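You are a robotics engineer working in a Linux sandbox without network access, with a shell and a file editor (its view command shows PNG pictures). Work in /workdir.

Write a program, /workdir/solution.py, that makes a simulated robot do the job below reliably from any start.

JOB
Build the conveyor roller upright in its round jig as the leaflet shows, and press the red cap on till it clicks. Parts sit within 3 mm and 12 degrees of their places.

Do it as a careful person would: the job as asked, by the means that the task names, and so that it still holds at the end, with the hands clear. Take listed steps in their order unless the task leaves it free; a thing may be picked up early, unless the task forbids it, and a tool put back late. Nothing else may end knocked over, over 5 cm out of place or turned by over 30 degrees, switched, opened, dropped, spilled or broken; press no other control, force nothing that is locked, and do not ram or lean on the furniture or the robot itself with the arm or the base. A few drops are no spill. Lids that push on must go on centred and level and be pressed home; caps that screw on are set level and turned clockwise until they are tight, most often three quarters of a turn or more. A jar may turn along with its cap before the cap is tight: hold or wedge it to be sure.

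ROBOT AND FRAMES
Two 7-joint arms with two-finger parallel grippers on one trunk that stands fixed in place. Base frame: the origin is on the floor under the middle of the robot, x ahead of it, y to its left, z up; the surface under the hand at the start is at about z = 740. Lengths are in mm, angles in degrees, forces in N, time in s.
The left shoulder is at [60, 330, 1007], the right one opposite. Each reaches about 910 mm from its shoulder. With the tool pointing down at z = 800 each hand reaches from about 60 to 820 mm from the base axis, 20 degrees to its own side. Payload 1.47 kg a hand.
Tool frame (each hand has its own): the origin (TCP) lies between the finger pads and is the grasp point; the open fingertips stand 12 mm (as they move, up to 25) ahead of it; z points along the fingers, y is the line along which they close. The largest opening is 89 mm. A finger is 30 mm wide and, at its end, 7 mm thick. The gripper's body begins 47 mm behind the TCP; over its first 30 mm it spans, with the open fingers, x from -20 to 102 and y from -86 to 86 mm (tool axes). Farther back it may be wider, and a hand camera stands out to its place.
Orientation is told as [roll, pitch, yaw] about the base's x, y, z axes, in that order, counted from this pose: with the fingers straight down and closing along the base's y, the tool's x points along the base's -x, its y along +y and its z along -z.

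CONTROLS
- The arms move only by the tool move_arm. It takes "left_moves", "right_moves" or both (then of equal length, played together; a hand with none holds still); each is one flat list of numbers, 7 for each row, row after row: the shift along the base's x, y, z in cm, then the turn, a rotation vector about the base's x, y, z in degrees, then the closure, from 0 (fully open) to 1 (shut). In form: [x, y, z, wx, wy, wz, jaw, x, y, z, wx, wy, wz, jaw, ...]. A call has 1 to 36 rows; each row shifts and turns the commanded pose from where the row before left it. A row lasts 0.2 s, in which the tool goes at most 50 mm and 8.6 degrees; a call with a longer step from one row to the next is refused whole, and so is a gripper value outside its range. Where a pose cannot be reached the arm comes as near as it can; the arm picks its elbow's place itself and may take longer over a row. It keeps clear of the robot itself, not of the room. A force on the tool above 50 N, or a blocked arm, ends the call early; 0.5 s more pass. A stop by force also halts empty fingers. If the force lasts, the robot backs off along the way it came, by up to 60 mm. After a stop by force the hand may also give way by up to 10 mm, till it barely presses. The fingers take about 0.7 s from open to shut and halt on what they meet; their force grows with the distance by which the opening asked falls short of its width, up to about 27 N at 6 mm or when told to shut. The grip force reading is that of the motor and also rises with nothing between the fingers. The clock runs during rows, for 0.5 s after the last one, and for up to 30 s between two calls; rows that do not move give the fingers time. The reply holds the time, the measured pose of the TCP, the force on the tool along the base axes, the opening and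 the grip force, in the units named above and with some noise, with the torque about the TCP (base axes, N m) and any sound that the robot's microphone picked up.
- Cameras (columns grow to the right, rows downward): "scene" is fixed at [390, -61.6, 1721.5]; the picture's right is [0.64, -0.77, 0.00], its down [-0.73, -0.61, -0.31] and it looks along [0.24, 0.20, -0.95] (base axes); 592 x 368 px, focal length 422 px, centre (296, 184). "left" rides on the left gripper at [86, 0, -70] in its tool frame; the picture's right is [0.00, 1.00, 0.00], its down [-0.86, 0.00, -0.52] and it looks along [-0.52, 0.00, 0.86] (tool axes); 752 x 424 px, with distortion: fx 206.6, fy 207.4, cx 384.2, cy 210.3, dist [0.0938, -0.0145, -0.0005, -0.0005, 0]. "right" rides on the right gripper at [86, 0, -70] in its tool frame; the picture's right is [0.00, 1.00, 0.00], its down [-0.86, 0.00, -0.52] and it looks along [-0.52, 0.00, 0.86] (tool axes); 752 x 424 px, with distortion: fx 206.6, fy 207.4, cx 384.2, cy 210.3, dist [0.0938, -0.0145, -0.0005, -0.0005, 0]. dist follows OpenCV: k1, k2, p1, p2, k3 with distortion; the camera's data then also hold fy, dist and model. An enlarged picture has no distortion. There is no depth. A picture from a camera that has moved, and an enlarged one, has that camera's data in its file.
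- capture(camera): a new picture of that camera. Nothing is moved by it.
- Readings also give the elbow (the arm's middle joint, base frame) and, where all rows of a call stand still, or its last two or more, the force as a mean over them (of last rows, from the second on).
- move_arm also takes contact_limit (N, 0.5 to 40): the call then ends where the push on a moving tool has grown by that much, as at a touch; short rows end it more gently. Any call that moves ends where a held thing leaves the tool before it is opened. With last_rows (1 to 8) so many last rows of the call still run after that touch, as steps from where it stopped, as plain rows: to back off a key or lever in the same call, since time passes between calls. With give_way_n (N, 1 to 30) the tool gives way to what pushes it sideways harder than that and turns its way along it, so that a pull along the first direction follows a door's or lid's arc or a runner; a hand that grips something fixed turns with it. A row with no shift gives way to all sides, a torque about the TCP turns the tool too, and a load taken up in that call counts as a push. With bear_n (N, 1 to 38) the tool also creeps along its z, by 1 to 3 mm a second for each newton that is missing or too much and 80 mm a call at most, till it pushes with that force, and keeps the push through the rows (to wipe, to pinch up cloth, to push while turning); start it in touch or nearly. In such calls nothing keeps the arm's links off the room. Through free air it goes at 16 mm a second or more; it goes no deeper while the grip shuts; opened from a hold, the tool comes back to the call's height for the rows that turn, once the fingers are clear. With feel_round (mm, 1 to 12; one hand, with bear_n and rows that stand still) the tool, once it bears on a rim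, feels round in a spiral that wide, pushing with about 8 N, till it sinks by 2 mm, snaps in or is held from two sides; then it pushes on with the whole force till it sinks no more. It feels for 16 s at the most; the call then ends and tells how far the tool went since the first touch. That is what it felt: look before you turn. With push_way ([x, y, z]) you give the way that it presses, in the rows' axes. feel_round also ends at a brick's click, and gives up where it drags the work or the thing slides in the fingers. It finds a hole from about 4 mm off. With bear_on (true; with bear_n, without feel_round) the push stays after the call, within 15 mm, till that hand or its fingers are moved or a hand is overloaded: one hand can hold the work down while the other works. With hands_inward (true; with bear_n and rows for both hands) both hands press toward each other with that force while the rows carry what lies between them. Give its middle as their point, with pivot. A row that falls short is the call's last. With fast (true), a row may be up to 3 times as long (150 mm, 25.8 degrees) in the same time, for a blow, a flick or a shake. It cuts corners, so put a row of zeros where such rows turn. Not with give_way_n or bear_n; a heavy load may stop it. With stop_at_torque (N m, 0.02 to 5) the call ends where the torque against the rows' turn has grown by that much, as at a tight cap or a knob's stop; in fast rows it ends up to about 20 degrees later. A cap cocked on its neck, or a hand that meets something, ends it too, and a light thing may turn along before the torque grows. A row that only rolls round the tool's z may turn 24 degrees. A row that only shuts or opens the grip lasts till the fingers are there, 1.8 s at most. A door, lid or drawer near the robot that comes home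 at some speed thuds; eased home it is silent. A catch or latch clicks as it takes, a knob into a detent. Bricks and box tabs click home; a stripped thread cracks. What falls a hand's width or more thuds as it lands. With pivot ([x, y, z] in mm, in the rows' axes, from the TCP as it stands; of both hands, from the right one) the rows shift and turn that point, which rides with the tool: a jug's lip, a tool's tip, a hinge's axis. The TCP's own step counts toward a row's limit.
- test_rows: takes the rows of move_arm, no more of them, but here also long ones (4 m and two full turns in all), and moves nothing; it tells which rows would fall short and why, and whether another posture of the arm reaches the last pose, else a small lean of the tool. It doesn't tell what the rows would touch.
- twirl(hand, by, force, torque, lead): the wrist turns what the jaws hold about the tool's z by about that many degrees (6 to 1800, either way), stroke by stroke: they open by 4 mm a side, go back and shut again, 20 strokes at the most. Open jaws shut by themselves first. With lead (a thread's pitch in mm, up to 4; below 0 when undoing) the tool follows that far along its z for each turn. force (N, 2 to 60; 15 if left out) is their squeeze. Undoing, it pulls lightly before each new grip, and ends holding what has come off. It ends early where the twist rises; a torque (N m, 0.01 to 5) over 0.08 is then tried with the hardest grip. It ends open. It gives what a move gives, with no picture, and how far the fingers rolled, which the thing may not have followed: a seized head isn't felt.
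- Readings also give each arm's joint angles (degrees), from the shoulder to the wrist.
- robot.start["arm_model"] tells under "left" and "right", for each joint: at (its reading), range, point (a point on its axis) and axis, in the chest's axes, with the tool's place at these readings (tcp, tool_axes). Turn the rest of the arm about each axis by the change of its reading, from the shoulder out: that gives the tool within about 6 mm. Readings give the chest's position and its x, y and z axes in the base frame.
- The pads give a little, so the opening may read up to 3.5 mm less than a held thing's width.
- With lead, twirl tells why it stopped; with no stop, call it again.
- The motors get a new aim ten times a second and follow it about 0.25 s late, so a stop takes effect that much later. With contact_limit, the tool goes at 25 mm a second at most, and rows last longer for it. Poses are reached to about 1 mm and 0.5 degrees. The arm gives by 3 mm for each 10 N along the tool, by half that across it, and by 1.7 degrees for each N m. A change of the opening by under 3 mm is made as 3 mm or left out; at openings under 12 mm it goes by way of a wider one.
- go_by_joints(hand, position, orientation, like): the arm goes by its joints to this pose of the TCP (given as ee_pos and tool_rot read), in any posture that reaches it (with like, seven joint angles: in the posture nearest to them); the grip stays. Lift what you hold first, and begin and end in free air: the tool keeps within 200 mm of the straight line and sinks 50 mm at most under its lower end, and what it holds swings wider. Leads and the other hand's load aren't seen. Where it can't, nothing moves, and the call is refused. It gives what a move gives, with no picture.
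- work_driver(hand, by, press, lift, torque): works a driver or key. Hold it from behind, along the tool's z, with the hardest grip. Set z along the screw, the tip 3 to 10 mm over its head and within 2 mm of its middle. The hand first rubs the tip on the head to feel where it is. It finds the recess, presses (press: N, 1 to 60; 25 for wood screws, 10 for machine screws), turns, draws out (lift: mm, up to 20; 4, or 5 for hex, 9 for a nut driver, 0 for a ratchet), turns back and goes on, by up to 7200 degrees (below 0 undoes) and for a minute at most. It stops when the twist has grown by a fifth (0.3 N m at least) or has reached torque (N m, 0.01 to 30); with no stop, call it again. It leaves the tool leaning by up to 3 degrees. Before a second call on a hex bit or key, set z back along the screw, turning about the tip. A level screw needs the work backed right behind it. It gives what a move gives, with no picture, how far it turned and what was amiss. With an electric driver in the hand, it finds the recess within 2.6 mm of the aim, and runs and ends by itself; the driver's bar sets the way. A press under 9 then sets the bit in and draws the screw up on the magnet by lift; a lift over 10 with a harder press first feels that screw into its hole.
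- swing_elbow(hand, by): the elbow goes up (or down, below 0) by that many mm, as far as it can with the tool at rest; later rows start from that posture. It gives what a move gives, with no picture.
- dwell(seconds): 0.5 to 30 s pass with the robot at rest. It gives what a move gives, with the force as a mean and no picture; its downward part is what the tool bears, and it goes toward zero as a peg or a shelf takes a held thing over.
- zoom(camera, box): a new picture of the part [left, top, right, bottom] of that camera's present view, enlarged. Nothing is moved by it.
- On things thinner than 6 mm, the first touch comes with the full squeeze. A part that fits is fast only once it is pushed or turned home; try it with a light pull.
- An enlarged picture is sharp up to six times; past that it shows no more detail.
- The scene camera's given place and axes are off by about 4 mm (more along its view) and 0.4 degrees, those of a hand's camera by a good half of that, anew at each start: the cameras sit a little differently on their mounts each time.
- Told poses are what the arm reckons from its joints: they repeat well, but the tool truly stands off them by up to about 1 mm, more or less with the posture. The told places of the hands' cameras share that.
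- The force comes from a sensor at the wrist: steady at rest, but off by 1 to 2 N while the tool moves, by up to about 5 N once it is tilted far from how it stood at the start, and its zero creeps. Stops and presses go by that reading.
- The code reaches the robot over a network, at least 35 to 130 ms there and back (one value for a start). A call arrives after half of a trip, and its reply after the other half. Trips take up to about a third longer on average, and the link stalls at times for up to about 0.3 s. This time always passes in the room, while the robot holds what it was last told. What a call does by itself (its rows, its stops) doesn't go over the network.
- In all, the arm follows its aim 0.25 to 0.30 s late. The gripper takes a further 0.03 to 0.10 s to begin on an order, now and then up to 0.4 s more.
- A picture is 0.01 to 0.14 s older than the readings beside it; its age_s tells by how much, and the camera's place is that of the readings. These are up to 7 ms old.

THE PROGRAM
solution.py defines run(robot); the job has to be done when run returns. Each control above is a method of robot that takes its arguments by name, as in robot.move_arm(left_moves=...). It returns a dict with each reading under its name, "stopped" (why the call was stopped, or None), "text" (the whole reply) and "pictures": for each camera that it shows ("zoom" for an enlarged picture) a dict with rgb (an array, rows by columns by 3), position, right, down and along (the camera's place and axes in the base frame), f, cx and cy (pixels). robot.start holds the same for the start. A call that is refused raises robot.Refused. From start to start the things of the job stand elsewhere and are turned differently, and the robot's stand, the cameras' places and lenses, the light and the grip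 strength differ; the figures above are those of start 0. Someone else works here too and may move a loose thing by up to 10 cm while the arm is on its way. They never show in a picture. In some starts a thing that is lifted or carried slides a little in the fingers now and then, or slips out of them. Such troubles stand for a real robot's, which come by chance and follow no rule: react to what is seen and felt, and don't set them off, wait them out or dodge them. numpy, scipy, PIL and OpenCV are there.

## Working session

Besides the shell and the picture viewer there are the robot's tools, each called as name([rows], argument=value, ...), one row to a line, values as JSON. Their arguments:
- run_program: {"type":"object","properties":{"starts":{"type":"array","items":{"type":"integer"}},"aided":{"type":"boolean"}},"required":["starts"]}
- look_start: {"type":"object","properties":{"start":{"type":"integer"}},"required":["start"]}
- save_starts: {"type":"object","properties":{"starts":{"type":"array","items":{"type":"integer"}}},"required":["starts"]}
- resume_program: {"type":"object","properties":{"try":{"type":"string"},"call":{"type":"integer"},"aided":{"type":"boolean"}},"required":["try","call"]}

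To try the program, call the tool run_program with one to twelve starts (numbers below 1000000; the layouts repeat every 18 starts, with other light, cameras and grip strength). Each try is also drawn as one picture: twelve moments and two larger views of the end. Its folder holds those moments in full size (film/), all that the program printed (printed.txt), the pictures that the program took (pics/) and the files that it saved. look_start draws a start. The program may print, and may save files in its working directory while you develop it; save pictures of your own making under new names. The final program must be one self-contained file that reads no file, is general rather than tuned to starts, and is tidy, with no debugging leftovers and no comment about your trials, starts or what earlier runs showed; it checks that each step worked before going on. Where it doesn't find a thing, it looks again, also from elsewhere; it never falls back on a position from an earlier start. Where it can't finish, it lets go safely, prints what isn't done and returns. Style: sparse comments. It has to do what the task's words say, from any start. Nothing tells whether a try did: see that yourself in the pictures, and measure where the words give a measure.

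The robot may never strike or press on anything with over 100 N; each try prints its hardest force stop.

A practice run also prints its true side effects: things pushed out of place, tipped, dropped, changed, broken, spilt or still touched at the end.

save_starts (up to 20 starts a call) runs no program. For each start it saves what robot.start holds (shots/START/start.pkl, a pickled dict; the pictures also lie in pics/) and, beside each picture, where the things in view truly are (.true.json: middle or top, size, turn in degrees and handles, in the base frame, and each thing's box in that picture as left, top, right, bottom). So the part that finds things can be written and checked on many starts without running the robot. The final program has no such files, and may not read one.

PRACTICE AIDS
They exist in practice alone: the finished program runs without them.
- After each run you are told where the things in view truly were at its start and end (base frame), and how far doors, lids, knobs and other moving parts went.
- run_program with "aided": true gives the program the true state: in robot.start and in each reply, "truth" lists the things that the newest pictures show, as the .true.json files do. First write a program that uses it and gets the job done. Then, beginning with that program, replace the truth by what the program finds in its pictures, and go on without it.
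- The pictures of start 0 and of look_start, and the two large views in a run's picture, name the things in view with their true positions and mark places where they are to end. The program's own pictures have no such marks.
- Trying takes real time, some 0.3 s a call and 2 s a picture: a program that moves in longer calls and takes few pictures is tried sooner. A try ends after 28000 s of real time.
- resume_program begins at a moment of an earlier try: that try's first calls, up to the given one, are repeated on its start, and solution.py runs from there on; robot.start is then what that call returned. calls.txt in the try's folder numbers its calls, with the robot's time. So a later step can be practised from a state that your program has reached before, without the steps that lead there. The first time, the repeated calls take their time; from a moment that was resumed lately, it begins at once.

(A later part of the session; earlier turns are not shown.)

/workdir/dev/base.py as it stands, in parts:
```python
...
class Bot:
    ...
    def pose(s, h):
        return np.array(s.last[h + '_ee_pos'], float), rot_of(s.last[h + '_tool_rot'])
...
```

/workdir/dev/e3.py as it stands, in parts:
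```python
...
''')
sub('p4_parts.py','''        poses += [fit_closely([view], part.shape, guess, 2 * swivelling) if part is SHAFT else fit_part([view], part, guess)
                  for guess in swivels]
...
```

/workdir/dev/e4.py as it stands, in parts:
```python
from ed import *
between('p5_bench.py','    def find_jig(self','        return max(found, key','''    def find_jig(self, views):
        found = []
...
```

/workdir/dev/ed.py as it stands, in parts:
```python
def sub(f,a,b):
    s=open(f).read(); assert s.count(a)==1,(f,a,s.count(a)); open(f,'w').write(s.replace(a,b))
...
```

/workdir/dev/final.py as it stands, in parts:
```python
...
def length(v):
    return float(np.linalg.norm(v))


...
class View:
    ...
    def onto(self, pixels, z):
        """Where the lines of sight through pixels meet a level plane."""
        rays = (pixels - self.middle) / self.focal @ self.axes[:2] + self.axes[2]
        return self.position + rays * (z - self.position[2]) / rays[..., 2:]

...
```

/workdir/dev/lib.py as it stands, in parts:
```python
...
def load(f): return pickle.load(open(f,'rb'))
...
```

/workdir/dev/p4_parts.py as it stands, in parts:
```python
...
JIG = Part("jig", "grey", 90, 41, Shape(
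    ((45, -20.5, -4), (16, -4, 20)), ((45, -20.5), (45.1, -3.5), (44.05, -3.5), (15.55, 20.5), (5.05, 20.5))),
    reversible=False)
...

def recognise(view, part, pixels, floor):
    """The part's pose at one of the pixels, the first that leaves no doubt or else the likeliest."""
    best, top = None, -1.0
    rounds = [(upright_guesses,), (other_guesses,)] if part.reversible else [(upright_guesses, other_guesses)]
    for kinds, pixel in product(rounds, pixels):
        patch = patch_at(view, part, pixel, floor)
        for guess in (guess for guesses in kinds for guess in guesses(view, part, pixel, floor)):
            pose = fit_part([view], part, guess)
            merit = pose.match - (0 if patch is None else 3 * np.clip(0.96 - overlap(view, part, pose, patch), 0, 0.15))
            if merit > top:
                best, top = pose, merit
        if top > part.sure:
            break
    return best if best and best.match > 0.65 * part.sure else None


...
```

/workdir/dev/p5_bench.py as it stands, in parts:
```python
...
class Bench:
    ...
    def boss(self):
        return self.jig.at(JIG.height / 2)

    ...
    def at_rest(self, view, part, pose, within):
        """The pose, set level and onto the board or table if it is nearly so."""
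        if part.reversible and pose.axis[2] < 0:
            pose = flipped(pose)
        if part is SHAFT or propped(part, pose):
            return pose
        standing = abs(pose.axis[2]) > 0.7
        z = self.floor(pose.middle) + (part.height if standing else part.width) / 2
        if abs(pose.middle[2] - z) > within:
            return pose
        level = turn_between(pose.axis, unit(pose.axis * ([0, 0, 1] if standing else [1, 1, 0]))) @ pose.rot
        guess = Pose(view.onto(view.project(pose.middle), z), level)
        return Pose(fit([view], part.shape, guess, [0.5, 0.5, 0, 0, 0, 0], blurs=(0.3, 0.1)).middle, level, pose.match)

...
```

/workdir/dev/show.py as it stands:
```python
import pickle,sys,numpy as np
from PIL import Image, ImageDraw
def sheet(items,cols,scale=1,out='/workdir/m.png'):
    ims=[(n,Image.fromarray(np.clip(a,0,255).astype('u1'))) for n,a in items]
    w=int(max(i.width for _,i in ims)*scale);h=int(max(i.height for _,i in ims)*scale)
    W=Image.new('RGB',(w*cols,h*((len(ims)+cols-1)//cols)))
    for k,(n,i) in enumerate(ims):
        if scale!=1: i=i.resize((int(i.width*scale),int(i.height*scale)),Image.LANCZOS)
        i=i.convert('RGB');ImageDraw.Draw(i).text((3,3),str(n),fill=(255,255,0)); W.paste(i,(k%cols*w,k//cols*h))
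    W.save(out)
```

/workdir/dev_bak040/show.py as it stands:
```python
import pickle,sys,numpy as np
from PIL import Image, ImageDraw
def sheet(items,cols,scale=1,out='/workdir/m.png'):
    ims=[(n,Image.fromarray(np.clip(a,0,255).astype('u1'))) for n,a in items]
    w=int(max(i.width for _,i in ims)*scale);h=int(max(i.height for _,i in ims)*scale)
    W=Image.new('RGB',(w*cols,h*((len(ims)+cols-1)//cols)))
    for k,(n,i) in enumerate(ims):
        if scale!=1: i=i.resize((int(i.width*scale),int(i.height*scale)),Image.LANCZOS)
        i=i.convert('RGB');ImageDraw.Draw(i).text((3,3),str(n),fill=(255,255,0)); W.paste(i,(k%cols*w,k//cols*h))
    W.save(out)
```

```bash
cd /workdir && sed -n 1620,2003p dev/final.py; cat dev/tail.py
```

```text
            pose = fit_part([view], part, expected, 1.5, 3)
        if pose.match > 0.65 * part.sure:
            return self.bench.at_rest(view, part, pose, 3.5)
        partly_hidden = part.colour in HUES and colour_share(view, part, expected) > 0.25
        if partly_hidden and length(pose.middle - expected.middle) < 3:
            return expected
        self.bench.mistaken.append((part, pose.middle))
        raise Setback(f"the {part.name} is no longer under the hand")

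    def holds(self):
        arm, part, held = self.load
        return abs(arm.width - part.span(held) + 0.7) < 3

    def look_in_hand(self, first=False):
        """Measures how the part sits between the fingers. Returns the picture."""
        arm, part, held = self.load
        if not self.holds():
            raise Setback(f"the {part.name} is not between the fingers")
        point, zoom = (held.at(35), 1.3) if part is SHAFT else (held.middle, 4 if part.width > 30 else 6)
        view = arm.look(arm.pos + arm.rot @ point, zoom)
        expected = held.carried(*view.hand[:2])
        pose = fit_held(view, part, expected)
        if first and not part.reversible:
            poses = pose, fit_held(view, part, replace(flipped(expected), match=0.0))
            pose = right_way_round([view], poses) if part is SHAFT else best_of(*poses)
        if pose.match < 0.55 * part.sure:
            raise Setback(f"the {part.name} sits badly between the fingers")
        self.load = arm, part, right_way_up(part, pose.inside(*view.hand[:2]))
        return view

    # ---- picking up and putting down

    def approach(self, part, pose):
        """Brings a hand over a loose part. Returns its pose and a grip, if there is one."""
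        planner = self.planner
        first = part is not SHAFT and planner.plan(self.arms, part, pose) or planner.lookout(self.arms, pose.middle)
        if first is None:
            self.bench.mistaken.append((part, pose.middle))
            raise Setback(f"the {part.name} is out of reach")
        self.come_over(first.arm, first.pos, first.rot, first.joints)
        pose = self.locate(first.arm, part, pose)
        grip = planner.plan(self.arms, part, pose)
        if grip and (grip.arm is not first.arm or length(grip.joints - first.joints) > 4):
            self.come_over(grip.arm, grip.pos, grip.rot, grip.joints)
        return pose, grip

    def hover(self, part, expected, grip):
        """Brings the open hand close above a part and corrects the grip by what it sees. Returns the part's pose."""
        bench, arm = self.bench, grip.arm
        arm.go(opening=FULL_OPENING)
        arm.go(grip.pos + HOVER * UP, grip.rot, step=30, rest=2)
        pose = self.refine(arm, part, expected)
        bench.update(expected, part, pose)
        if part is SHAFT and not bench.posts and pose.middle[2] > bench.top + 14:
            bench.posts = [[*(pose.at(h) + aside * np.cross(UP, pose.axis))[:2], 6, pose.middle[2] + 1]
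                           for h in (-37.5, 32.5) for aside in (-7, 0, 7)]
        if abs(pose.axis[2]) < 0.7:
            spin = turn(UP * wrap(azimuth_of(pose.axis) - azimuth_of(expected.axis), 180))
            grip.pos, grip.rot = expected.middle + spin @ (grip.pos - expected.middle), spin @ grip.rot
        grip.pos = grip.pos + pose.middle - expected.middle
        return pose

    def pick(self, part, expected, grip, lift=HOVER):
        """Takes the part from under the hand. Returns the pose that it had."""
        bench, planner = self.bench, self.planner
        pose = self.hover(part, expected, grip)
        turned_round = part is SHAFT and pose.axis @ expected.axis < 0
        if turned_round or planner.gap(grip.arm, grip.pos, grip.rot, grip.opening, bench.columns(pose)) < -1:
            expected, grip = pose, planner.plan(self.arms, part, pose)
            if grip is None:
                raise Setback(f"no hand can get at the {part.name}")
            self.come_over(grip.arm, grip.pos, grip.rot, grip.joints)
            pose = self.hover(part, expected, grip)
        arm, span = grip.arm, part.span(grip.holding(part, pose))
        grip.pos = grip.pos + max(0, SKIM - planner.floor_gap(arm, grip.pos, grip.rot, span - 1.5)) * UP
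        arm.go(opening=grip.opening)
        arm.settle(grip.pos + HOVER * UP, grip.rot, 0.8)
        self.reach_down(grip, part, span)
        held = replace(grip, pos=arm.pos, rot=arm.rot).holding(part, pose)
        bench.update(pose)
        self.load = arm, part, held
        arm.move(opening=0, rest=2)
        if not self.holds():
            raise Setback(f"the fingers missed the {part.name}")
        bench.bumps = []
        arm.go(arm.aim + lift * UP, step=12, rest=2)
        return pose

    def reach_down(self, grip, part, span):
        """Lowers the open fingers round the part, as far as the surface under it lets them."""
        arm, bench = grip.arm, self.bench
        gap, gap_shut = (self.planner.floor_gap(arm, grip.pos, grip.rot, w) for w in (grip.opening, span - 1.5))
        beyond = gap + 3 if gap_shut < 4 else 0
        if not (self.feel_down(arm, HOVER - 6, 4) and self.feel_down(arm, 6 + beyond, 1, 3)):
            touched = arm.pos[2] - (grip.pos[2] - gap)
            if touched > gap + 3:
                bench.bumps.append((grip.pos, grip.rot[:, 1]))
                raise Setback(f"the fingers met something beside the {part.name}")
            if beyond and abs(touched) < 3 and bench.off_board(grip.pos) < -25:
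                bench.set_top(bench.top + touched / 2)
            arm.go(arm.aim + (gap - gap_shut + 1) * UP)
        arm.go(rest=2)

    def let_go(self, opening):
        arm, self.load = self.load[0], None
        arm.go(opening=opening, rest=1)

    def put_aside(self):
        arm, part, held = self.load
        way = self.planner.way_down(arm, self.arms, part, held)
        self.carry(way.entry, way)
        if self.feel_down(arm, 25, 3):
            self.feel_down(arm, 12, 1)
        self.let_go(way.opening)
        pose = held.carried(arm.pos, arm.rot)
        standing = abs(pose.axis[2]) > 0.7
        pose.middle[2] = self.bench.top + (part.height if standing else part.width) / 2
        pose.rot = pose.rot if standing else lying(azimuth_of(pose.axis))
        self.bench.update(None, part, pose)
        self.rise(arm)
        return pose

    def make_room(self, part, pose):
        """Moves the nearest loose neighbour of a part that no hand can get at."""
        self.bench.bumps = []
        for kind, other in sorted(self.bench.loose, key=lambda entry: length(entry[1].middle - pose.middle))[1:]:
            if length(other.middle - pose.middle) < 130 and self.planner.plan(self.arms, kind, other):
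                return self.shift_aside(kind, other)
        raise Setback(f"no hand can get at the {part.name}")

    def shift_aside(self, part, pose):
        pose, grip = self.approach(part, pose)
        if grip is None:
            raise Setback(f"no hand can get at the {part.name}")
        self.pick(part, pose, grip)
        self.put_aside()

    def fetch(self, part):
        """Ends with the part held so that it can go into the stack, after setting it down elsewhere if need be."""
        poses = [pose for kind, pose in self.bench.loose if kind is part]
        if not poses:
            raise Setback(f"the {part.name} is not in sight")
        pose = min(poses, key=lambda p: length(p.middle - self.bench.boss) + 400 * self.bench.doubts(part, p))
        for _ in range(4):
            pose, grip = self.approach(part, pose)
            if grip is None:
                self.make_room(part, pose)
                continue
            way = None if propped(part, self.pick(part, pose, grip)) else self.way_on()
            if way:
                return way
            pose = self.put_aside()
        raise Setback(f"the {part.name} cannot be held the right way")

    def take_off(self, part, pose):
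        """Lifts a part that is stuck on the shaft off it."""
        grip = self.planner.confirmed(self.planner.grips(self.arms, part, pose))
        if grip is None:
            raise Setback(f"no hand can get at the {part.name} on the shaft")
        self.come_over(grip.arm, grip.pos, grip.rot, grip.joints)
        self.pick(part, pose, grip, self.bench.tip.middle[2] + 10 - pose.at(-part.height / 2)[2])
        way = self.way_on()
        if way is None:
            raise Setback(f"the {part.name} is held the wrong way")
        return way

    def way_on(self):
        arm, part, held = self.load
        if next(self.planner.ways_on(arm, part, held), None) is None:
            return None
        self.look_in_hand(first=True)
        return self.planner.confirmed(self.planner.ways_on(*self.load), carrying=True)

    def clear_the_way(self):
        """Moves the parts that the stack would later bar the way to."""
        for part, pose in list(self.bench.loose):
            if part is not SHAFT and length((pose.middle - self.bench.boss)[:2]) < 200:
                grips = self.planner.grips(self.arms, part, pose, built=ORDER)
                if not grips or grips[0].cost > 130:
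                    self.shift_aside(part, pose)

    # ---- building

    def stand_shaft(self, way):
        bench, arm = self.bench, way.arm
        ahead = unit(way.rot[:, 2] * [1, 1, 0])
        inward = np.cross(UP, ahead) * np.sign(np.cross(UP, ahead) @ (arm.kinematics.shoulder - way.pos) + 1e-6)
        self.carry(way.pos + (BOTTOM_PIN + 25) * UP - 35 * ahead + 100 * inward, way)
        bench.place_jig(self.measure_jig(arm.look(bench.boss, 4)))
        self.look_in_hand()
        searches = [np.zeros(3)] + [1.8 * side * way for way in (ahead, inward) for side in (-1, 1)]
        for offset in searches + [3.4 * turn(UP * angle) @ ahead for angle in range(0, 360, 60)]:
            held = self.load[2]
            if not 38 < upright_lean(held.axis) < 100:
                break
            rot = turn_between(way.rot @ held.axis, UP) @ way.rot
            aim = bench.boss - rot @ held.at(-SHAFT.height / 2)
            arm.settle(aim + 20 * UP, rot, 1.0)
            arm.settle(aim + self.sight_hole() + offset + 12 * UP, rot, 0.4)
            if self.feel_down(arm, 12 + BOTTOM_PIN + 6, 1.4):
                arm.go(arm.aim + 45 * UP, step=10)
                raise Setback("the shaft missed the jig")
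            arm.ease_in()
            self.look_in_hand()
            off = self.foot() - bench.boss
            if abs(off[2] + BOTTOM_PIN) < 6 and length(off[:2]) < 7:
                bench.tip = Pose(bench.boss + (SHAFT.height - BOTTOM_PIN) * UP)
                self.let_go(way.opening + 10)
                arm.go(arm.aim - 45 * ahead, step=15)
                return
            arm.go(arm.aim + (10 - off[2]) * UP, step=10, rest=2)
        raise Setback("the shaft does not go into the jig")

    def sight_hole(self):
        """How much farther than reckoned the jig's hole is from the held shaft's foot, by a picture of both."""
        (arm, _, held), jig = self.load, self.bench.jig
        view = arm.look(self.bench.boss + 10 * UP, 6)
        shaft = held.carried(*view.hand[:2])
        boss = fit_closely([view], JIG_BOSS, jig, [1.5, 1.5, 0, 0, 0, 0])
        foot = fit_closely([view], SHAFT_FOOT, shaft, [1, 1, 0, 0, 0, 0])
        return (boss.middle - jig.middle - foot.middle + shaft.middle) * (min(boss.match, foot.match) > 0.25)

    def foot(self):
        """The middle of the held part's lower end."""
        arm, part, held = self.load
        return held.carried(arm.pos, arm.rot).at(-part.height / 2)

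    def line_up(self, rot, nudge=0.0):
        """Brings the held part's bore right over the shaft's tip. Returns the tool axes."""
        arm, part, held = self.load
        tip = self.bench.tip
        rot = turn_between(rot @ held.axis, UP) @ rot
        if part.six_sided:
            rot = turn(UP * wrap(azimuth_of(tip.rot[:, 0]) - azimuth_of(rot @ held.rot[:, 0]), 60)) @ rot
        arm.settle(tip.middle + nudge + 6 * UP - rot @ held.at(-part.height / 2), rot, 0.4)
        return rot

    def thread(self, way):
        bench = self.bench
        arm, part, held = self.load
        ahead = unit(way.rot[:, 2] * [1, 1, 0])
        lowest = (way.pos + way.rot @ held.middle)[2] - part.height / 2
        sight = way.rot @ (held.at(part.height / 2) - CAMERA_PLACE) + part.width / 2 * ahead
        slant = max(sight @ ahead / -sight[2], 0)
        back = part.width / 2 + max(16, (part.height + 40) * slant)
        self.carry(way.pos + (bench.tip.middle[2] + 10 - lowest) * UP - back * ahead, way)
        for nudge in (0, -1.5, 1.5):
            self.look_in_hand()
            if not 30 < upright_lean(self.load[2].axis) < 97:
                raise Setback(f"the {part.name} has swivelled between the fingers")
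            if not self.measure_tip(arm.look(bench.tip.at(-15), 6), bench.tip.middle[2] - bench.seat, 4, 0.2):
                raise Setback("the shaft's tip is not where it was")
            rot = self.line_up(way.rot, nudge * slant * ahead)
            if part.six_sided and abs(upright_lean(self.load[2].axis) - LEAN) < 4:
                self.measure_tip(self.look_in_hand(), bench.tip.middle[2] - bench.seat, 0.6, 0.45)
                self.line_up(rot)
            if self.slide_down(lowest):
                self.let_go(way.opening)
                arm.go(arm.aim + 1.5 * UP - (part.width / 2 + 32) * ahead, step=15)
                return
            arm.go(arm.aim + (bench.tip.middle[2] + 10 - self.foot()[2]) * UP, step=6)
            arm.go(arm.aim - back * ahead, rest=2)
        raise Setback(f"the {part.name} does not go down the shaft")

    def slide_down(self, lowest):
        """Lowers the held part along the shaft. Returns whether it got far enough to be let go."""
        (arm, part, _), bench = self.load, self.bench
        tip = bench.tip.middle[2]
        end = lowest - (2 if lowest < bench.seat + 1 else 0)
        enough = tip - (TOP_PIN + 5 if part.six_sided else 3 if part is CAP else 9)
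        for twist in (15, -30, 45, 0) if part.six_sided else (0,):
            for z, step in ((tip - TOP_PIN - 5, 1.4), (lowest + 4, 4), (end, 1)):
                z, foot = max(z, end), self.foot()[2]
                if z < foot - 0.3:
                    free = arm.move(arm.aim + bench.on_shaft(z) - bench.on_shaft(foot), step=step, contact_limit=5)
                    if not free and (self.foot()[2] < lowest + 8 or not self.holds() or arm.press_down(5, 3) < 2):
                        break
            if not self.holds():
                raise Setback(f"the {part.name} left the fingers")
            if self.foot()[2] < max(enough, lowest + 3):
                return True
            if not twist or self.foot()[2] > tip - 15:
                break
            axis, third = bench.on_shaft(arm.aim[2]), turn(UP * twist / 3)
            arm.go(arm.aim + 4 * UP)
            for _ in range(3):
                arm.go(axis + third @ (arm.aim - axis), third @ arm.aim_rot)
        return False

    def press_cap(self, cap):
        """Presses on the cap with the shut fingers, harder and harder, till it clicks."""
        bench, planner = self.bench, self.planner
        top = bench.on_shaft(cap.at(CAP.height / 2)[2])
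        options = []
        for arm in self.arms:
            for lean in (12, 20, 30, 40, 50):
                for azimuth in range(-90, 91, 15):
                    rot = leaning(azimuth, lean)
                    pos = top - rot @ finger_corner(0)
                    options.append(Reach(arm, pos, rot, 0, planner.strain(arm, pos, rot) + 2 * lean + 30 * arm.parked))
        way = planner.confirmed(options)
        if way is None:
            raise Setback("no hand can get at the cap's top")
        arm = way.arm
        self.come_over(arm, way.pos, way.rot, way.joints)
        arm.go(opening=0, rest=1)
        arm.settle(way.pos + 8 * UP)
        self.feel_down(arm, 16, 1, 3)
        for force in (14, 26, 38):
            arm.press_down(force, 11)
            if self.clicked():
                break
        arm.shift(25 * UP, step=5)
        if not self.clicked():
            raise Setback("the cap has not clicked")

    def clicked(self):
        return any(arm.clicked for arm in self.arms)

    def add(self, part, again):
        bench = self.bench
        pose = self.inspect(part) if again else None
        if pose is None or bench.stuck(part, pose):
            way = self.take_off(part, pose) if pose else self.fetch(part)
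            for arm in self.arms:
                arm.clicked = False
            self.stand_shaft(way) if part is SHAFT else self.thread(way)
            pose = self.inspect(part)
        if pose is None or bench.stuck(part, pose):
            raise Setback(f"the {part.name} is not in its place")
        if part is CAP:
            self.press_cap(pose)
            if self.inspect(part) is None:
                raise Setback("the cap came off")
        bench.count_in(part)

    def free_hands(self):
        if self.load:
            arm, part, _ = self.load
            if self.holds():
                self.put_aside()
            else:
                self.let_go(max(part.width, arm.width) + 14)
        for arm in self.arms:
            if not arm.parked:
                self.rise(arm)

    def persist(self, step, tries):
        """Tries a step till it works. After a setback the hands are freed and the bench is looked over."""
        for attempt in range(tries):
            try:
                if attempt:
                    self.free_hands()
                    if self.bench.jig:
                        self.survey()
                return step(attempt > 0)
            except Exception as trouble:
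                print(f"Setback: {trouble}.")
        raise GiveUp

    def build(self):
        self.persist(lambda again: self.get_ready(), 4)
        try:
            self.persist(lambda again: self.clear_the_way(), 3)
        except GiveUp:
            self.persist(lambda again: self.free_hands(), 3)
        for part in ORDER:
            self.persist(lambda again: self.add(part, again), 10)

    def withdraw(self):
        for step in (self.free_hands, *(lambda arm=arm: self.park(arm) for arm in self.arms)):
            try:
                step()
            except Exception as trouble:
                print(f"Setback: {trouble}.")


def run(robot):
    job = Job(robot)
    try:
        job.build()
    except GiveUp:
        print("Not done: " + ", ".join(part.name for part in ORDER[len(job.bench.built):]) + ".")
    job.withdraw()


# ================= development logging
import pickle, time, traceback
_log = open('log.txt', 'w', buffering=1); _views = []; _depth = [0]; _t0 = time.time(); _state = {'t': 0, 'truth': {}}
def _f(x):
    if isinstance(x, Pose): return f"Pose({np.round(x.middle,1).tolist()} tilt {tilt_of(x.axis):.1f}@{azimuth_of(x.axis):.0f} spin {azimuth_of(x.rot[:,0])%60:.1f} m {x.match:.2f})"
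    if isinstance(x, Part): return x.name
    if isinstance(x, Arm): return x.side
    if isinstance(x, View): return f"view{x.n}"
    if isinstance(x, Reach): return f"Reach({x.arm.side} {np.round(x.pos).tolist()} az {azimuth_of(np.cross(x.rot[:,1],UP))+180:.0f} lean {np.degrees(np.arctan2(x.rot[2,0],-x.rot[2,2])):.0f} cost {x.cost:.0f})"
    if isinstance(x, np.ndarray): return 'R' if x.ndim > 1 else str(np.round(x, 1).tolist())
    if isinstance(x, (list, tuple)): return '[' + ', '.join(map(_f, x)) + ']'
    if isinstance(x, float): return f"{x:.1f}"
    return str(x)
def _p(*a): print(f"{_state['t']:6.1f} {time.time()-_t0:4.0f} " + ' ' * _depth[0], *a, file=_log)
def _wrap(cls, name, after=None, enter=True):
    fn = getattr(cls, name)
    def w(self, *a, **k):
        if enter: _p(name, *map(_f, a))
        _depth[0] += 1
        try: r = fn(self, *a, **k)
        except Exception as e:
            _depth[0] -= 1
            if not getattr(e, 'told', 0): _p(name, '!!', repr(e)[:150], '' if isinstance(e, Setback) else 'BUG ' + traceback.format_exc())
            e.told = 1; raise
        _depth[0] -= 1
        if after or r is not None: _p(name, '->', _f(r) if r is not None else '', after(self) if after else '')
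        return r
    setattr(cls, name, w)
def _held(j):
    a, p, h = j.load
    return f"held {np.round(h.middle,1).tolist()} lean {np.degrees(np.arctan2(h.axis[0],-h.axis[2])):.1f} roll {np.degrees(h.axis[1]):.1f} m {h.match:.2f} w {a.width}"
for _n in ('pick', 'put_aside', 'stand_shaft', 'thread', 'press_cap', 'add', 'free_hands', 'survey', 'come_over', 'approach', 'take_off', 'make_room', 'shift_aside'):
    if hasattr(Job, _n): _wrap(Job, _n)
for _n in ('inspect', 'locate', 'refine', 'way_on', 'sight_hole'): _wrap(Job, _n, enter=False)
_wrap(Job, 'slide_down', lambda j: f"foot {j.foot()[2]:.1f} seat {j.bench.seat:.1f}", False)
_wrap(Job, 'look_in_hand', _held, False)
_wrap(Job, 'measure_jig', lambda j: f' v{len(_views)-1}', False)
_wrap(Job, 'measure_tip', lambda j: _f(j.bench.tip) + f' v{len(_views)-1}', False)
_wrap(Job, 'calibrate', lambda j: _f([a.mount for a in j.arms]), False)
_wrap(Planner, 'plan', enter=False); _wrap(Planner, 'way_down', enter=False)
_wrap(Bench, 'take_stock', lambda b: f"board {_f(b.low)} {_f(b.high)} {b.top:.1f}" + ''.join(f"\n\t\t{p.name} {_f(q)}" for p, q in b.loose), False)
_pass = Planner.passable
def _pass2(self, part, held, waypoints, way):
    r = _pass(self, part, held, waypoints, way); arm = way.arm
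    if not r and len(waypoints) == 3: _p('   NOPASS', arm.side, _f(arm.joints), _f(arm.aim), _f(turn_of(arm.aim_rot)), _f(waypoints[-1][0]), _f(turn_of(waypoints[-1][1])), _f(way.pos))
    return r
Planner.passable = _pass2
_look = Arm.look
def _look2(self, *a):
    v = _look(self, *a); v.n = len(_views)
    _views.append(dict(rgb=v.rgb.astype('u1'), position=v.position, right=v.axes[0], down=v.axes[1], along=v.axes[2], f=v.focal,
                       cx=v.middle[0] + .5, cy=v.middle[1] + .5, hand=v.hand, t=_state['t'], truth=_state.get('last')))
    return v
Arm.look = _look2
class _Spy:
    def __init__(self, robot): self._r = robot; self._n = 0
    def __getattr__(self, name):
        fn = getattr(self._r, name)
        if name in ('start', 'Refused'): return fn
        def call(**k):
            try: r = fn(**k)
            except self._r.Refused as e: _p('   refused', name, str(e)[:60], np.round(k.get('position', [])), np.round(k.get('like', []))); raise
            self._n += 1; _state['t'] = r.get('t', _state['t']); _state['last'] = r.get('truth')
            side = k.get('hand') or ('left' if 'left_moves' in k else 'right')
            if name != 'zoom' and self._n > 8 and abs(r[side + '_elbow'][1]) > 375: _p('   ELBOW', name, side, r[side + '_elbow'], r[side + '_joint angles'])
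            odd = [l for l in r['text'].split('\n') if any(w in l for w in ('sound', 'lean', 'short', 'heard'))]
            if name != 'zoom' and (r['stopped'] and 'as much as was asked' not in r['stopped'] or odd or _state.get('verbose')):
                _p(f'   #{self._n}', side, r[side + '_ee_pos'], 'F', r.get(side + '_mean force', r[side + '_force']), 'w', r[side + '_grip_width'], str(r['stopped'])[:70], *[o[:150] for o in odd])
            return r
        return call
_press = Job.press_cap
def _press2(self, *a):
    _state['verbose'] = True
    try: return _press(self, *a)
    finally: _state['verbose'] = False
Job.press_cap = _press2
_run = run
def run(robot):
    try: _run(_Spy(robot))
    except Exception: _p(traceback.format_exc()); print(traceback.format_exc()[-600:])
    pickle.dump(_views, open('views.pkl', 'wb'))
```

```bash
cd /workdir && grep -n "BUG\|!!\|ELBOW" runs/043_start*/log.txt | cut -c1-220 | head -40; echo; awk '/add white/{f=1} f' runs/043_start30/log.txt | cut -c1-200 | head -90; sed -n 915,967p dev/final.py
```

```text
runs/043_start30/log.txt:90: 291.9  390   thread !! Setback('the left hand was stopped: stopped in row 10 (left hand): the held thing left the tool; the commanded pose is now the measured one') 
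runs/043_start30/log.txt:113: 328.7  433   make_room !! Setback('no hand can get at the white spacer') 
runs/043_start30/log.txt:136: 362.9  473   make_room !! Setback('no hand can get at the white spacer') 
runs/043_start30/log.txt:159: 397.8  513   make_room !! Setback('no hand can get at the white spacer') 
runs/043_start30/log.txt:182: 433.2  551   make_room !! Setback('no hand can get at the white spacer') 
runs/043_start30/log.txt:205: 468.9  592   make_room !! Setback('no hand can get at the white spacer') 
runs/043_start30/log.txt:228: 503.5  633   make_room !! Setback('no hand can get at the white spacer') 
runs/043_start30/log.txt:251: 538.3  673   make_room !! Setback('no hand can get at the white spacer') 
runs/043_start30/log.txt:274: 573.5  717   make_room !! Setback('no hand can get at the white spacer') 
runs/043_start30/log.txt:297: 612.4  759   make_room !! Setback('no hand can get at the white spacer') 
runs/043_start35/log.txt:59: 217.1  295        ELBOW move_arm right [-96.1, -379.0, 1255.9] [19.7, -43.4, 7.4, 160.8, -47.0, 34.8, 76.0]
runs/043_start35/log.txt:101: 353.2  466        ELBOW move_arm right [78.9, -396.0, 1297.1] [83.7, -21.2, -29.7, 144.6, 109.7, -57.2, -70.1]
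runs/043_start46/log.txt:79: 268.5  378        ELBOW go_by_joints left [-6.2, 395.9, 1289.8] [35.5, -27.8, -16.5, 135.2, 9.9, 78.3, 12.1]
runs/043_start46/log.txt:194: 566.3  764   thread !! Setback('the right hand was stopped: stopped in row 7 (right hand): the held thing left the tool; the commanded pose is now the measured one') 

 256.8  354  add white spacer False
 256.8  354   approach white spacer Pose([537.8, 114.4, 764.0] tilt 10.4@77 spin 59.7 m 0.66)
 256.8  354    plan -> Reach(right [535.0, 108.0, 775.0] az 70 lean 47 cost 32) 
 256.8  354    come_over right [535.5, 108.0, 775.2] R [28.1, 49.5, -3.2, 99.4, -78.3, -33.2, 44.6]
 263.9  361    locate -> Pose([536.9, 120.4, 763.9] tilt 0.0@-6 spin 60.0 m 0.84) 
 263.9  361    plan -> Reach(left [530.0, 120.0, 775.0] az 360 lean 47 cost 6) 
 263.9  361    come_over left [530.0, 120.4, 775.1] R [25.4, 20.7, 1.9, 132.5, -128.7, 26.0, 150.5]
 271.1  367   approach -> [Pose([536.9, 120.4, 763.9] tilt 0.0@-6 spin 60.0 m 0.84), Reach(left [530.0, 120.0, 775.0] az 360 lean 47 cost 6)] 
 271.1  367   pick white spacer Pose([536.9, 120.4, 763.9] tilt 0.0@-6 spin 60.0 m 0.84) Reach(left [530.0, 120.0, 775.0] az 360 lean 47 cost 6)
 274.5  370    refine -> Pose([538.5, 118.3, 763.9] tilt 0.0@-80 spin 60.0 m 0.90) 
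 288.8  385   pick -> Pose([538.5, 118.3, 763.9] tilt 0.0@-80 spin 60.0 m 0.90) 
 288.8  386    look_in_hand -> view27 held [-2.6, -0.2, 12.5] lean 47.0 roll -0.0 m 0.69 w 18.5
 288.8  386   way_on -> Reach(left [671.0, -56.0, 833.0] az 360 lean 47 cost 6) 
 288.8  386   thread Reach(left [671.0, -56.0, 833.0] az 360 lean 47 cost 6)
 291.9  390       #159 left [630.0, -31.8, 949.6] F [-0.5, -0.3, -0.3] w 0.0 stopped in row 10 (left hand): the held thing left the tool; the comma heard: thud
 291.9  390   thread !! Setback('the left hand was stopped: stopped in row 10 (left hand): the held thing left the tool; the commanded pose is now the measured one') 
 291.9  390  free_hands
 295.7  394  survey
 295.7  394   come_over left [585.4, 150.0, 1067.2] R
 299.3  397   come_over right [585.4, -70.0, 1067.2] R
 307.1  406   take_stock ->  board [525.9, -308.4] [827.3, 388.9] 745.9
		white spacer Pose([642.8, -51.0, 764.1] tilt 2.7@-115 spin 60.0 m 0.72)
		black wheel Pose([593.5, 235.2, 753.0] tilt 4.6@-86 spin 0.0 m 0.46)
		black wheel Pose([522.4, 195.6, 753.3] tilt 3.0@-29 spin 0.0 m 0.42)
		blue spacer Pose([713.5, -263.6, 756.6] tilt 0.9@96 spin 60.0 m 0.63)
		orange gear Pose([516.3, -112.5, 754.2] tilt 1.9@-65 spin 0.0 m 0.16)
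		yellow bush Pose([667.9, 124.9, 752.8] tilt 3.0@137 spin 0.1 m 0.83)
		red cap Pose([729.4, -181.1, 752.9] tilt 1.3@-49 spin 0.0 m 0.66)
 307.1  406  add white spacer True
 307.1  406    come_over right [507.1, -131.3, 1010.8] R
 313.8  412    measure_jig -> Pose([676.8, -52.8, 766.4] tilt 0.0@0 spin 0.0 m 0.56)  v30
 313.8  413    come_over right [555.2, -196.4, 1010.8] R
 318.0  416    measure_jig -> Pose([676.1, -52.1, 766.4] tilt 0.0@0 spin 0.0 m 0.53)  v31
 318.0  417   approach white spacer Pose([642.8, -51.0, 764.1] tilt 2.7@-115 spin 60.0 m 0.72)
 318.0  420    come_over left [642.8, -51.0, 964.1] R [33.2, 22.8, -0.0, 110.6, 0.0, -0.5, 0.0]
 328.7  429    locate -> Pose([642.6, -53.8, 772.5] tilt 0.6@-40 spin 0.0 m 0.73) 
 328.7  433   approach -> [Pose([642.6, -53.8, 772.5] tilt 0.6@-40 spin 0.0 m 0.73), None] 
 328.7  433   make_room white spacer Pose([642.6, -53.8, 772.5] tilt 0.6@-40 spin 0.0 m 0.73)
 328.7  433   make_room !! Setback('no hand can get at the white spacer') 
 328.7  433  free_hands
 328.7  433  survey
 328.7  433   come_over left [495.0, 290.3, 1117.2] R
 335.6  438   come_over right [495.0, -209.7, 1117.2] R
 340.7  446   take_stock ->  board [525.5, -308.9] [828.6, 389.0] 745.9
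		white spacer Pose([647.1, -46.2, 764.3] tilt 3.1@170 spin 0.0 m 0.69)
		black wheel Pose([595.2, 237.3, 753.6] tilt 1.9@-72 spin 0.0 m 0.45)
		black wheel Pose([521.3, 196.6, 753.3] tilt 3.4@-109 spin 59.9 m 0.39)
		blue spacer Pose([713.5, -263.7, 756.7] tilt 1.0@52 spin 60.0 m 0.53)
		orange gear Pose([520.5, -114.2, 753.8] tilt 3.6@3 spin 0.0 m 0.14)
		yellow bush Pose([666.2, 126.9, 752.5] tilt 0.7@107 spin 0.0 m 0.74)
		red cap Pose([727.6, -178.6, 752.9] tilt 0.8@-21 spin 0.0 m 0.66)
 340.7  446  add white spacer True
 340.7  446    come_over right [507.1, -131.3, 1010.8] R
 347.1  452    measure_jig -> Pose([676.7, -53.0, 766.4] tilt 0.0@0 spin 0.0 m 0.56)  v35
 347.1  452    come_over right [491.0, -52.0, 1010.8] R
 352.2  457    measure_jig -> Pose([676.9, -53.6, 766.4] tilt 0.0@0 spin 0.0 m 0.56)  v36
 352.2  458   approach white spacer Pose([647.1, -46.2, 764.3] tilt 3.1@170 spin 0.0 m 0.69)
 352.2  461    come_over left [647.1, -46.2, 964.3] R [32.7, 23.0, -0.0, 110.4, 0.0, -0.4, 0.0]
 362.9  469    locate -> Pose([642.3, -54.1, 773.8] tilt 1.7@12 spin 60.0 m 0.72) 
 362.9  473   approach -> [Pose([642.3, -54.1, 773.8] tilt 1.7@12 spin 60.0 m 0.72), None] 
 362.9  473   make_room white spacer Pose([642.3, -54.1, 773.8] tilt 1.7@12 spin 60.0 m 0.72)
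 362.9  473   make_room !! Setback('no hand can get at the white spacer') 
 362.9  473  free_hands
 362.9  473  survey
 362.9  473   come_over left [555.5, 250.0, 1027.2] R
 369.6  477   come_over right [555.5, -170.0, 1027.2] R
 375.4  486   take_stock ->  board [525.9, -308.9] [827.9, 389.0] 745.9
		white spacer Pose([644.7, -47.0, 764.3] tilt 3.1@160 spin 0.0 m 0.70)
		black wheel Pose([594.8, 237.5, 753.4] tilt 1.1@-108 spin 60.0 m 0.43)
		black wheel Pose([522.8, 196.3, 753.3] tilt 3.9@20 spin 60.0 m 0.42)
		blue spacer Pose([713.3, -263.7, 756.7] tilt 0.1@16 spin 0.0 m 0.57)
		orange gear Pose([520.5, -113.6, 754.0] tilt 0.8@127 spin 60.0 m 0.16)
		yellow bush Pose([669.2, 122.6, 752.6] tilt 16.2@113 spin 1.1 m 0.75)
		red cap Pose([727.5, -178.9, 752.9] tilt 0.3@14 spin 0.0 m 0.68)
 375.4  486  add white spacer True
 375.4  486    come_over right [507.1, -131.3, 1010.8] R
 382.3  492    measure_jig -> Pose([676.7, -52.6, 766.4] tilt 0.0@0 spin 0.0 m 0.55)  v40
 382.3  492    come_over right [555.2, -196.4, 1010.8] R
 386.5  496    measure_jig -> Pose([676.0, -52.0, 766.4] tilt 0.0@0 spin 0.0 m 0.53)  v41
 386.5  497   approach white spacer Pose([644.7, -47.0, 764.3] tilt 3.1@160 spin 0.0 m 0.70)
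 386.5  500    come_over left [644.7, -47.0, 964.3] R [32.8, 22.7, -0.0, 110.8, 0.0, -0.5, 0.0]
 397.8  509    locate -> Pose([642.5, -54.1, 774.0] tilt 1.4@21 spin 60.0 m 0.72) 
 397.8  513   approach -> [Pose([642.5, -54.1, 774.0] tilt 1.4@21 spin 60.0 m 0.72), None] 
 397.8  513   make_room white spacer Pose([642.5, -54.1, 774.0] tilt 1.4@21 spin 60.0 m 0.72)
 397.8  513   make_room !! Setback('no hand can get at the white spacer') 
 397.8  513  free_hands
 397.8  513  survey
 397.8  513   come_over left [515.3, 210.0, 1097.2] R
 405.1  518   come_over right [515.3, -130.0, 1097.2] R
 410.5  526   take_stock ->  board [524.9, -308.4] [827.8, 388.9] 745.9
        if self.tip:
            self.tip = Pose(self.tip.middle + jig.middle - self.jig.middle, self.tip.rot)
        self.jig = jig

    def off_board(self, points):
        return np.maximum(self.low - points[..., :2], points[..., :2] - self.high).max(-1)

    def floor(self, points):
        return self.top - BOARD_THICKNESS * (self.off_board(points) > 2.5)

    def on_shaft(self, z):
        foot = self.boss - BOTTOM_PIN / 2 * UP
        return foot + (self.tip.middle - foot) * (z - foot[2]) / (self.tip.middle[2] - foot[2])

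    def columns(self, without=None, built=None):
        """All obstacles as upright columns: x, y, radius and top."""
        built = self.built if built is None else built
        boss = self.boss
        columns = [[*boss[:2], 45, boss[2] - 23], [*boss[:2], 16, boss[2]]] + self.posts
        if built:
            columns.append([*boss[:2], 6, boss[2] + SHAFT.height - BOTTOM_PIN + 2])
            tops = boss[2] + COLLAR + np.cumsum([part.height for part in built[1:]])
            columns += [[*boss[:2], part.width / 2, top - 2 * part.six_sided] for part, top in zip(built[1:], tops)]
        for part, pose in self.loose:
            if pose is without:
                continue
            if part is SHAFT:
                columns += [[*pose.at(h)[:2], 9, pose.at(h)[2] + 9] for h in range(-80, 81, 10)]
            else:
                across, upright = length(pose.axis[:2]), abs(pose.axis[2])
                columns.append([*pose.middle[:2], np.hypot(part.width, across * part.height) / 2,
                                pose.middle[2] + (upright * part.height + across * part.width) / 2])
        return np.array(columns)

    def find_board(self, views):
        points = []
        for view in views:
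            labels, count = ndimage.label(ndimage.binary_opening(greenish(view), iterations=3))
            if count:
                pixels = np.argwhere(labels == 1 + np.bincount(labels.ravel())[1:].argmax())[::5, ::-1]
                points.append(view.onto(pixels.astype(float), self.top)[:, :2])
        if not points:
            raise Setback("the board is not in sight")
        self.low, self.high = np.percentile(np.concatenate(points), [0.05, 99.95], axis=0)
        if np.prod(self.high - self.low) < 1e5:
            raise Setback("too little of the board is in sight")

    def find_jig(self, views):
        found = []
        for view, colour in product(views, ("grey", "black")):
            places = [(contrast, view.onto(pixel, self.top + 15) + 5.5 * UP)
                      for contrast, pixel in spots(view, replace(JIG, colour=colour), self.top)]
            for contrast, place in [spot for spot in places if self.off_board(spot[1]) < 25][:4]:
```

```bash
cd /workdir && cat dev/mk.sh; echo ----; diff dev/tail.py dev/tailnear.py; echo ----; diff dev/tail.py dev/taildrop.py; echo ----; cat dev/lib.py dev/ed.py; ls runs/043_start30/pics | head -80 | tail -30; cat dev/t_sheet.py
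```

```text
cd /workdir/dev; cat p[0-9]*.py > final.py; cat final.py ${1:-tail.py} > ../solution.py; python3 -m pyflakes final.py 2>/dev/null; python3 -c "exec(open('../solution.py').read().replace(\"open('log.txt'\",\"open('/dev/null'\"))"
----
34c34
< for _n in ('pick', 'put_aside', 'stand_shaft', 'thread', 'press_cap', 'add', 'free_hands', 'survey', 'come_over', 'approach', 'take_off', 'make_room', 'shift_aside'):
---
> for _n in ('pick', 'put_aside', 'stand_shaft', 'thread', 'press_cap', 'add', 'free_hands', 'survey', 'come_over', 'approach', 'take_off', 'make_room', 'shift_aside', 'drag'):
39c39
< _wrap(Job, 'measure_jig', lambda j: f' v{len(_views)-1}', False)
---
> _wrap(Job, 'measure_jig', lambda j: _f(j.bench.jig) + f' v{len(_views)-1}', False)
83a84,101
> def _build(self):
>     self.persist(lambda again: self.get_ready(), 3)
>     def step(part):
>         pose = next(p for k, p in self.bench.loose if k is part)
>         for _ in range(2):
>             pose, _g = self.approach(part, pose)
>             before = pose.middle.copy()
>             _state['verbose'] = True
>             self.drag(part, pose)
>             _state['verbose'] = False
>             _p('DRAGGED', part.name, 'from', _f(before), 'to', _f(pose.middle))
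>         self.approach(part, pose)
>     for part in (CAP, BUSH, SHORT_SPACER, LONG_SPACER):
>         try: self.persist(lambda again: step(part), 1)
>         except GiveUp: pass
>     pose = next(p for k, p in self.bench.loose if k is SHAFT)
>     pose, grip = self.approach(SHAFT, pose); self.pick(SHAFT, pose, grip); self.put_aside(); step(SHAFT)
> Job.build = _build
----
39c39
< _wrap(Job, 'measure_jig', lambda j: f' v{len(_views)-1}', False)
---
> _wrap(Job, 'measure_jig', lambda j: _f(j.bench.jig) + f' v{len(_views)-1}', False)
83a84,108
> 
> # ================= development only: let go of parts on the way, to exercise the recovery
> _carry = Job.carry
> _rng = None
> def _carry2(self, pos, way):
>     global _rng
>     rot = way.rot
>     arm, part, held = self.load
>     if _rng is None: _rng = np.random.default_rng(int(abs(self.bench.jig.middle[:2]).sum() * 1000) + DROP_SEED)
>     done = _state.setdefault('drops', {})
>     if _rng.random() < DROP_P.get(part.colour, 0) and done.get(part.name, 0) < 1 and sum(done.values()) < 4:
>         done[part.name] = done.get(part.name, 0) + 1
>         share = _rng.uniform(0.15, 1.0)
>         goal_pos = arm.aim + share * (pos - arm.aim)
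>         goal_rot = turn(share * turn_of(rot @ arm.aim_rot.T)) @ arm.aim_rot
>         goal_pos[2] = max(goal_pos[2], min(pos[2], arm.aim[2]))
>         if self.planner.passable(part, held, [(goal_pos, goal_rot)], Reach(arm, goal_pos, goal_rot, 0, 0, goal_pos)):
>             arm.go(goal_pos, goal_rot)
>             arm.move(arm.aim + 30 * unit((arm.kinematics.shoulder - arm.aim) * [1, 1, 0] + _rng.normal(size=3) * [300, 300, 0]), opening=part.span(held) + 8, step=8, rest=3)
>             _p('DROPPED', part.name, np.round(arm.pos))
>             raise Setback('dropped on purpose')
>     return _carry(self, pos, way)
> Job.carry = _carry2
> DROP_SEED = 11
> DROP_P = {'black': 0.3, 'white': 0.4, 'blue': 0.4, 'orange': 0.4, 'yellow': 0.5, 'red': 0.8}
----
import glob,pickle,time
for _f in sorted(glob.glob('/workdir/dev/p[0-9]*.py')): exec(compile(open(_f).read(),_f,'exec'))
from show import sheet
np.set_printoptions(suppress=True,precision=2,linewidth=170)
def load(f): return pickle.load(open(f,'rb'))
def V(d,mount=np.zeros(3),hand=True):
    h=d.get('hand'); p=d['position']+(h[1]@mount if h else 0)
    return View(d,p,h if hand else None)
def draw(v,items,crop=None,mag=2):
    im=cv2.resize(v.rgb,None,fx=mag,fy=mag,interpolation=cv2.INTER_CUBIC).clip(0,255).astype('u1')
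    for shape,pose in items:
        e=shape.outline((v.position-pose.middle)@pose.rot)[:,0]@pose.rot.T+pose.middle
        for p in v.project(e[v.shows(e)]): cv2.circle(im,tuple(np.round(((p+.5)*mag-.5)*8).astype(int)),8,(255,0,255),-1,cv2.LINE_AA,3)
    if crop:
        c=(v.project(items[0][1].middle)+.5)*mag; r=crop*v.scale(items[0][1].middle)*mag
        im=cv2.resize(cv2.getRectSubPix(im,(int(2*r),int(2*r)),tuple(map(float,c))),(300,300),interpolation=cv2.INTER_AREA)
    return im
def sub(f,a,b):
    s=open(f).read(); assert s.count(a)==1,(f,a,s.count(a)); open(f,'w').write(s.replace(a,b))
def between(f,a,b,new):
    s=open(f).read(); assert s.count(a)==1,(f,a,s.count(a)); i=s.index(a); j=s.index(b,i+1) if b else len(s); open(f,'w').write(s[:i]+new+s[j:])
149_zoom.json
149_zoom.png
151_zoom.json
151_zoom.png
168_zoom.json
168_zoom.png
172_zoom.json
172_zoom.png
177_zoom.json
177_zoom.png
187_zoom.json
187_zoom.png
195_zoom.json
195_zoom.png
199_zoom.json
199_zoom.png
203_zoom.json
203_zoom.png
206_zoom.json
206_zoom.png
210_zoom.json
210_zoom.png
214_zoom.json
214_zoom.png
218_zoom.json
218_zoom.png
221_zoom.json
221_zoom.png
225_zoom.json
225_zoom.png
import sys,glob,cv2,numpy as np,re
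r,a,b=sys.argv[1],int(sys.argv[2]),int(sys.argv[3])
fs=sorted(glob.glob(f'{r}/pics/*zoom*.png')) or sorted(glob.glob(f'{r}/pics/*.png'))
out=[]
for f in fs[a:b]:
    o=cv2.resize(cv2.imread(f),(376,212),interpolation=cv2.INTER_AREA); cv2.putText(o,f.split('/')[-1][:-4],(4,18),0,.55,(0,255,255),2); out.append(o)
while len(out)%4: out.append(0*out[0])
cv2.imwrite(sys.argv[4],np.vstack([np.hstack(out[i:i+4]) for i in range(0,len(out),4)])); print(len(fs))
```

```bash
cd /workdir/dev && cat > t_base.py <<'E'
from lib import *
vs=load('/workdir/runs/043_start30/views.pkl')
print(len(vs))
ims=[cv2.resize(vs[i]['rgb'],(600,338)) for i in (30,31,32,36)]
cv2.imwrite('o.png',cv2.cvtColor(np.vstack([np.hstack(ims[:2]),np.hstack(ims[2:])]),cv2.COLOR_RGB2BGR))
for t in vs[32]['truth']:
    if 'white' in str(t.get('name')): print(t)
E
python3 t_base.py
```

```text
73
{'name': 'long white spacer', 'centre': [643.0, -53.0, 783.0], 'size': [19.0, 19.0, 36.0], 'yaw': 85.0, 'tilt': 176, 'foot_top_z': [764.0, 801.0]}
```

View /workdir/dev/o.png

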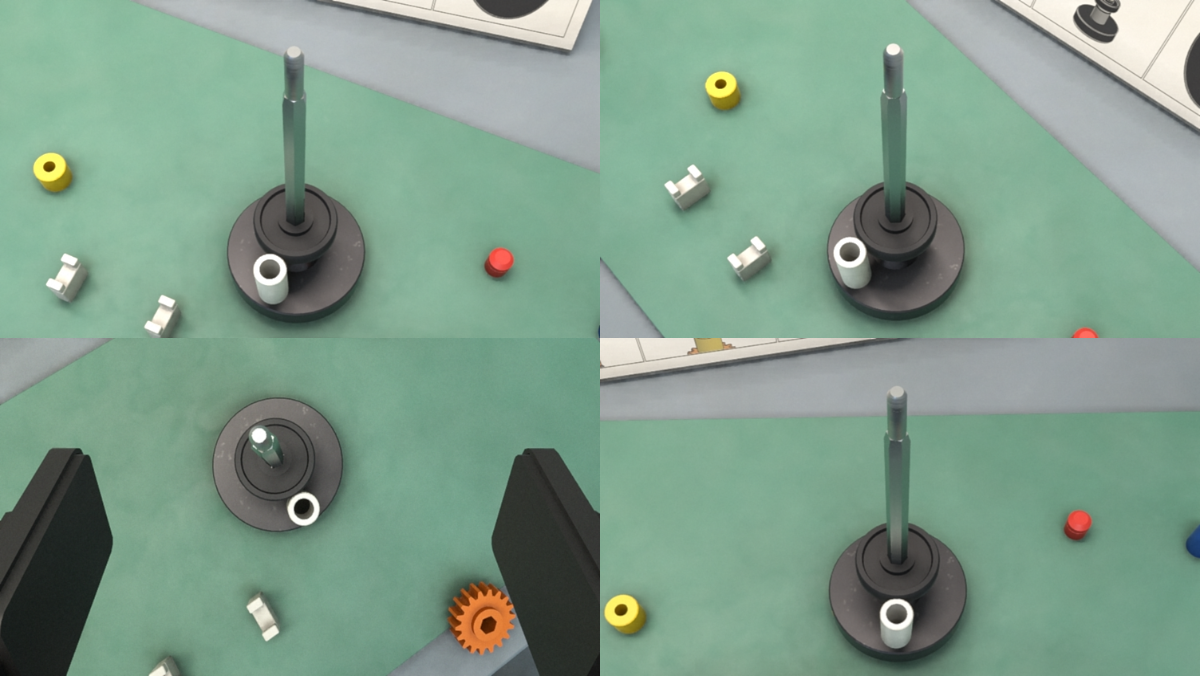

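```bash
cd /workdir && cp -r dev dev_bak043 && cd dev && grep -n "recognise(\|\.floor(" p*.py && cat > e10.py <<'E'
from ed import *
sub('p4_parts.py','''def recognise(view, part, pixels, floor):
    """The part's pose at one of the pixels, the first that leaves no doubt or else the likeliest."""
''','''def recognise(view, part, places):
    """The part's pose at one of the places (pixel, floor), the first that leaves no doubt or else the likeliest."""
''')
sub('p4_parts.py','for kinds, pixel in product(rounds, pixels):','for kinds, (pixel, floor) in product(rounds, places):')
sub('p5_bench.py','''    def on_shaft(self, z):
''','''    def on_base(self, place):
        return JIG_BOSS_RADIUS < length((place - self.boss)[:2]) < JIG.width / 2

    def support(self, place):
        """The height of what a loose part rests on."""
        return self.top + JIG_BASE_HEIGHT if self.on_base(place) else self.floor(place)

    def footings(self, view, pixels):
        """Each pixel with the heights at which a part that is seen there may rest."""
        base = self.top + JIG_BASE_HEIGHT
        return [(pixel, floor) for pixel in pixels
                for floor in [base] * self.on_base(view.onto(pixel, base + 8)) + [self.top]]

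    def on_shaft(self, z):
''')
sub('p5_bench.py','''        columns = [[*boss[:2], 45, boss[2] - 23], [*boss[:2], 16, boss[2]]] + self.posts
''','''        columns = [[*boss[:2], JIG.width / 2, self.top + JIG_BASE_HEIGHT], [*boss[:2], JIG_BOSS_RADIUS, boss[2]]]
        columns += self.posts
''')
sub('p5_bench.py','z = self.floor(pose.middle) + (part.height if standing','z = self.support(pose.middle) + (part.height if standing')
E
python3 e10.py; grep -n "COLLAR = \|def plan\|def straight_plan\|self.bench.floor(pose.middle)" p*.py
```

```text
p4_parts.py:157:def recognise(view, part, pixels, floor):
p5_bench.py:127:        z = self.floor(pose.middle) + (part.height if standing else part.width) / 2
p5_bench.py:293:        return (points[:, 2] - radii - self.bench.floor(points)).min()
p5_bench.py:398:            depth = np.clip(pose.middle[2] - self.bench.floor(pose.middle) - SKIM, 4, 14)
p6_job.py:203:            pose = recognise(view, part, pixels[:4], bench.top)
p6_job.py:206:                pose = recognise(view, part, [view.project(pose.middle)], bench.top)
p6_job.py:218:            pose = triangulate_shaft(self.overview, view, expected, self.bench.floor(expected.middle))
p4_parts.py:59:COLLAR = 4.0
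p5_bench.py:412:            depth = np.clip(pose.middle[2] - self.bench.floor(pose.middle) - SKIM, 4, 14)
p5_bench.py:455:    def straight_plan(self, arms, part, pose):
p5_bench.py:467:    def plan(self, arms, part, pose):
```

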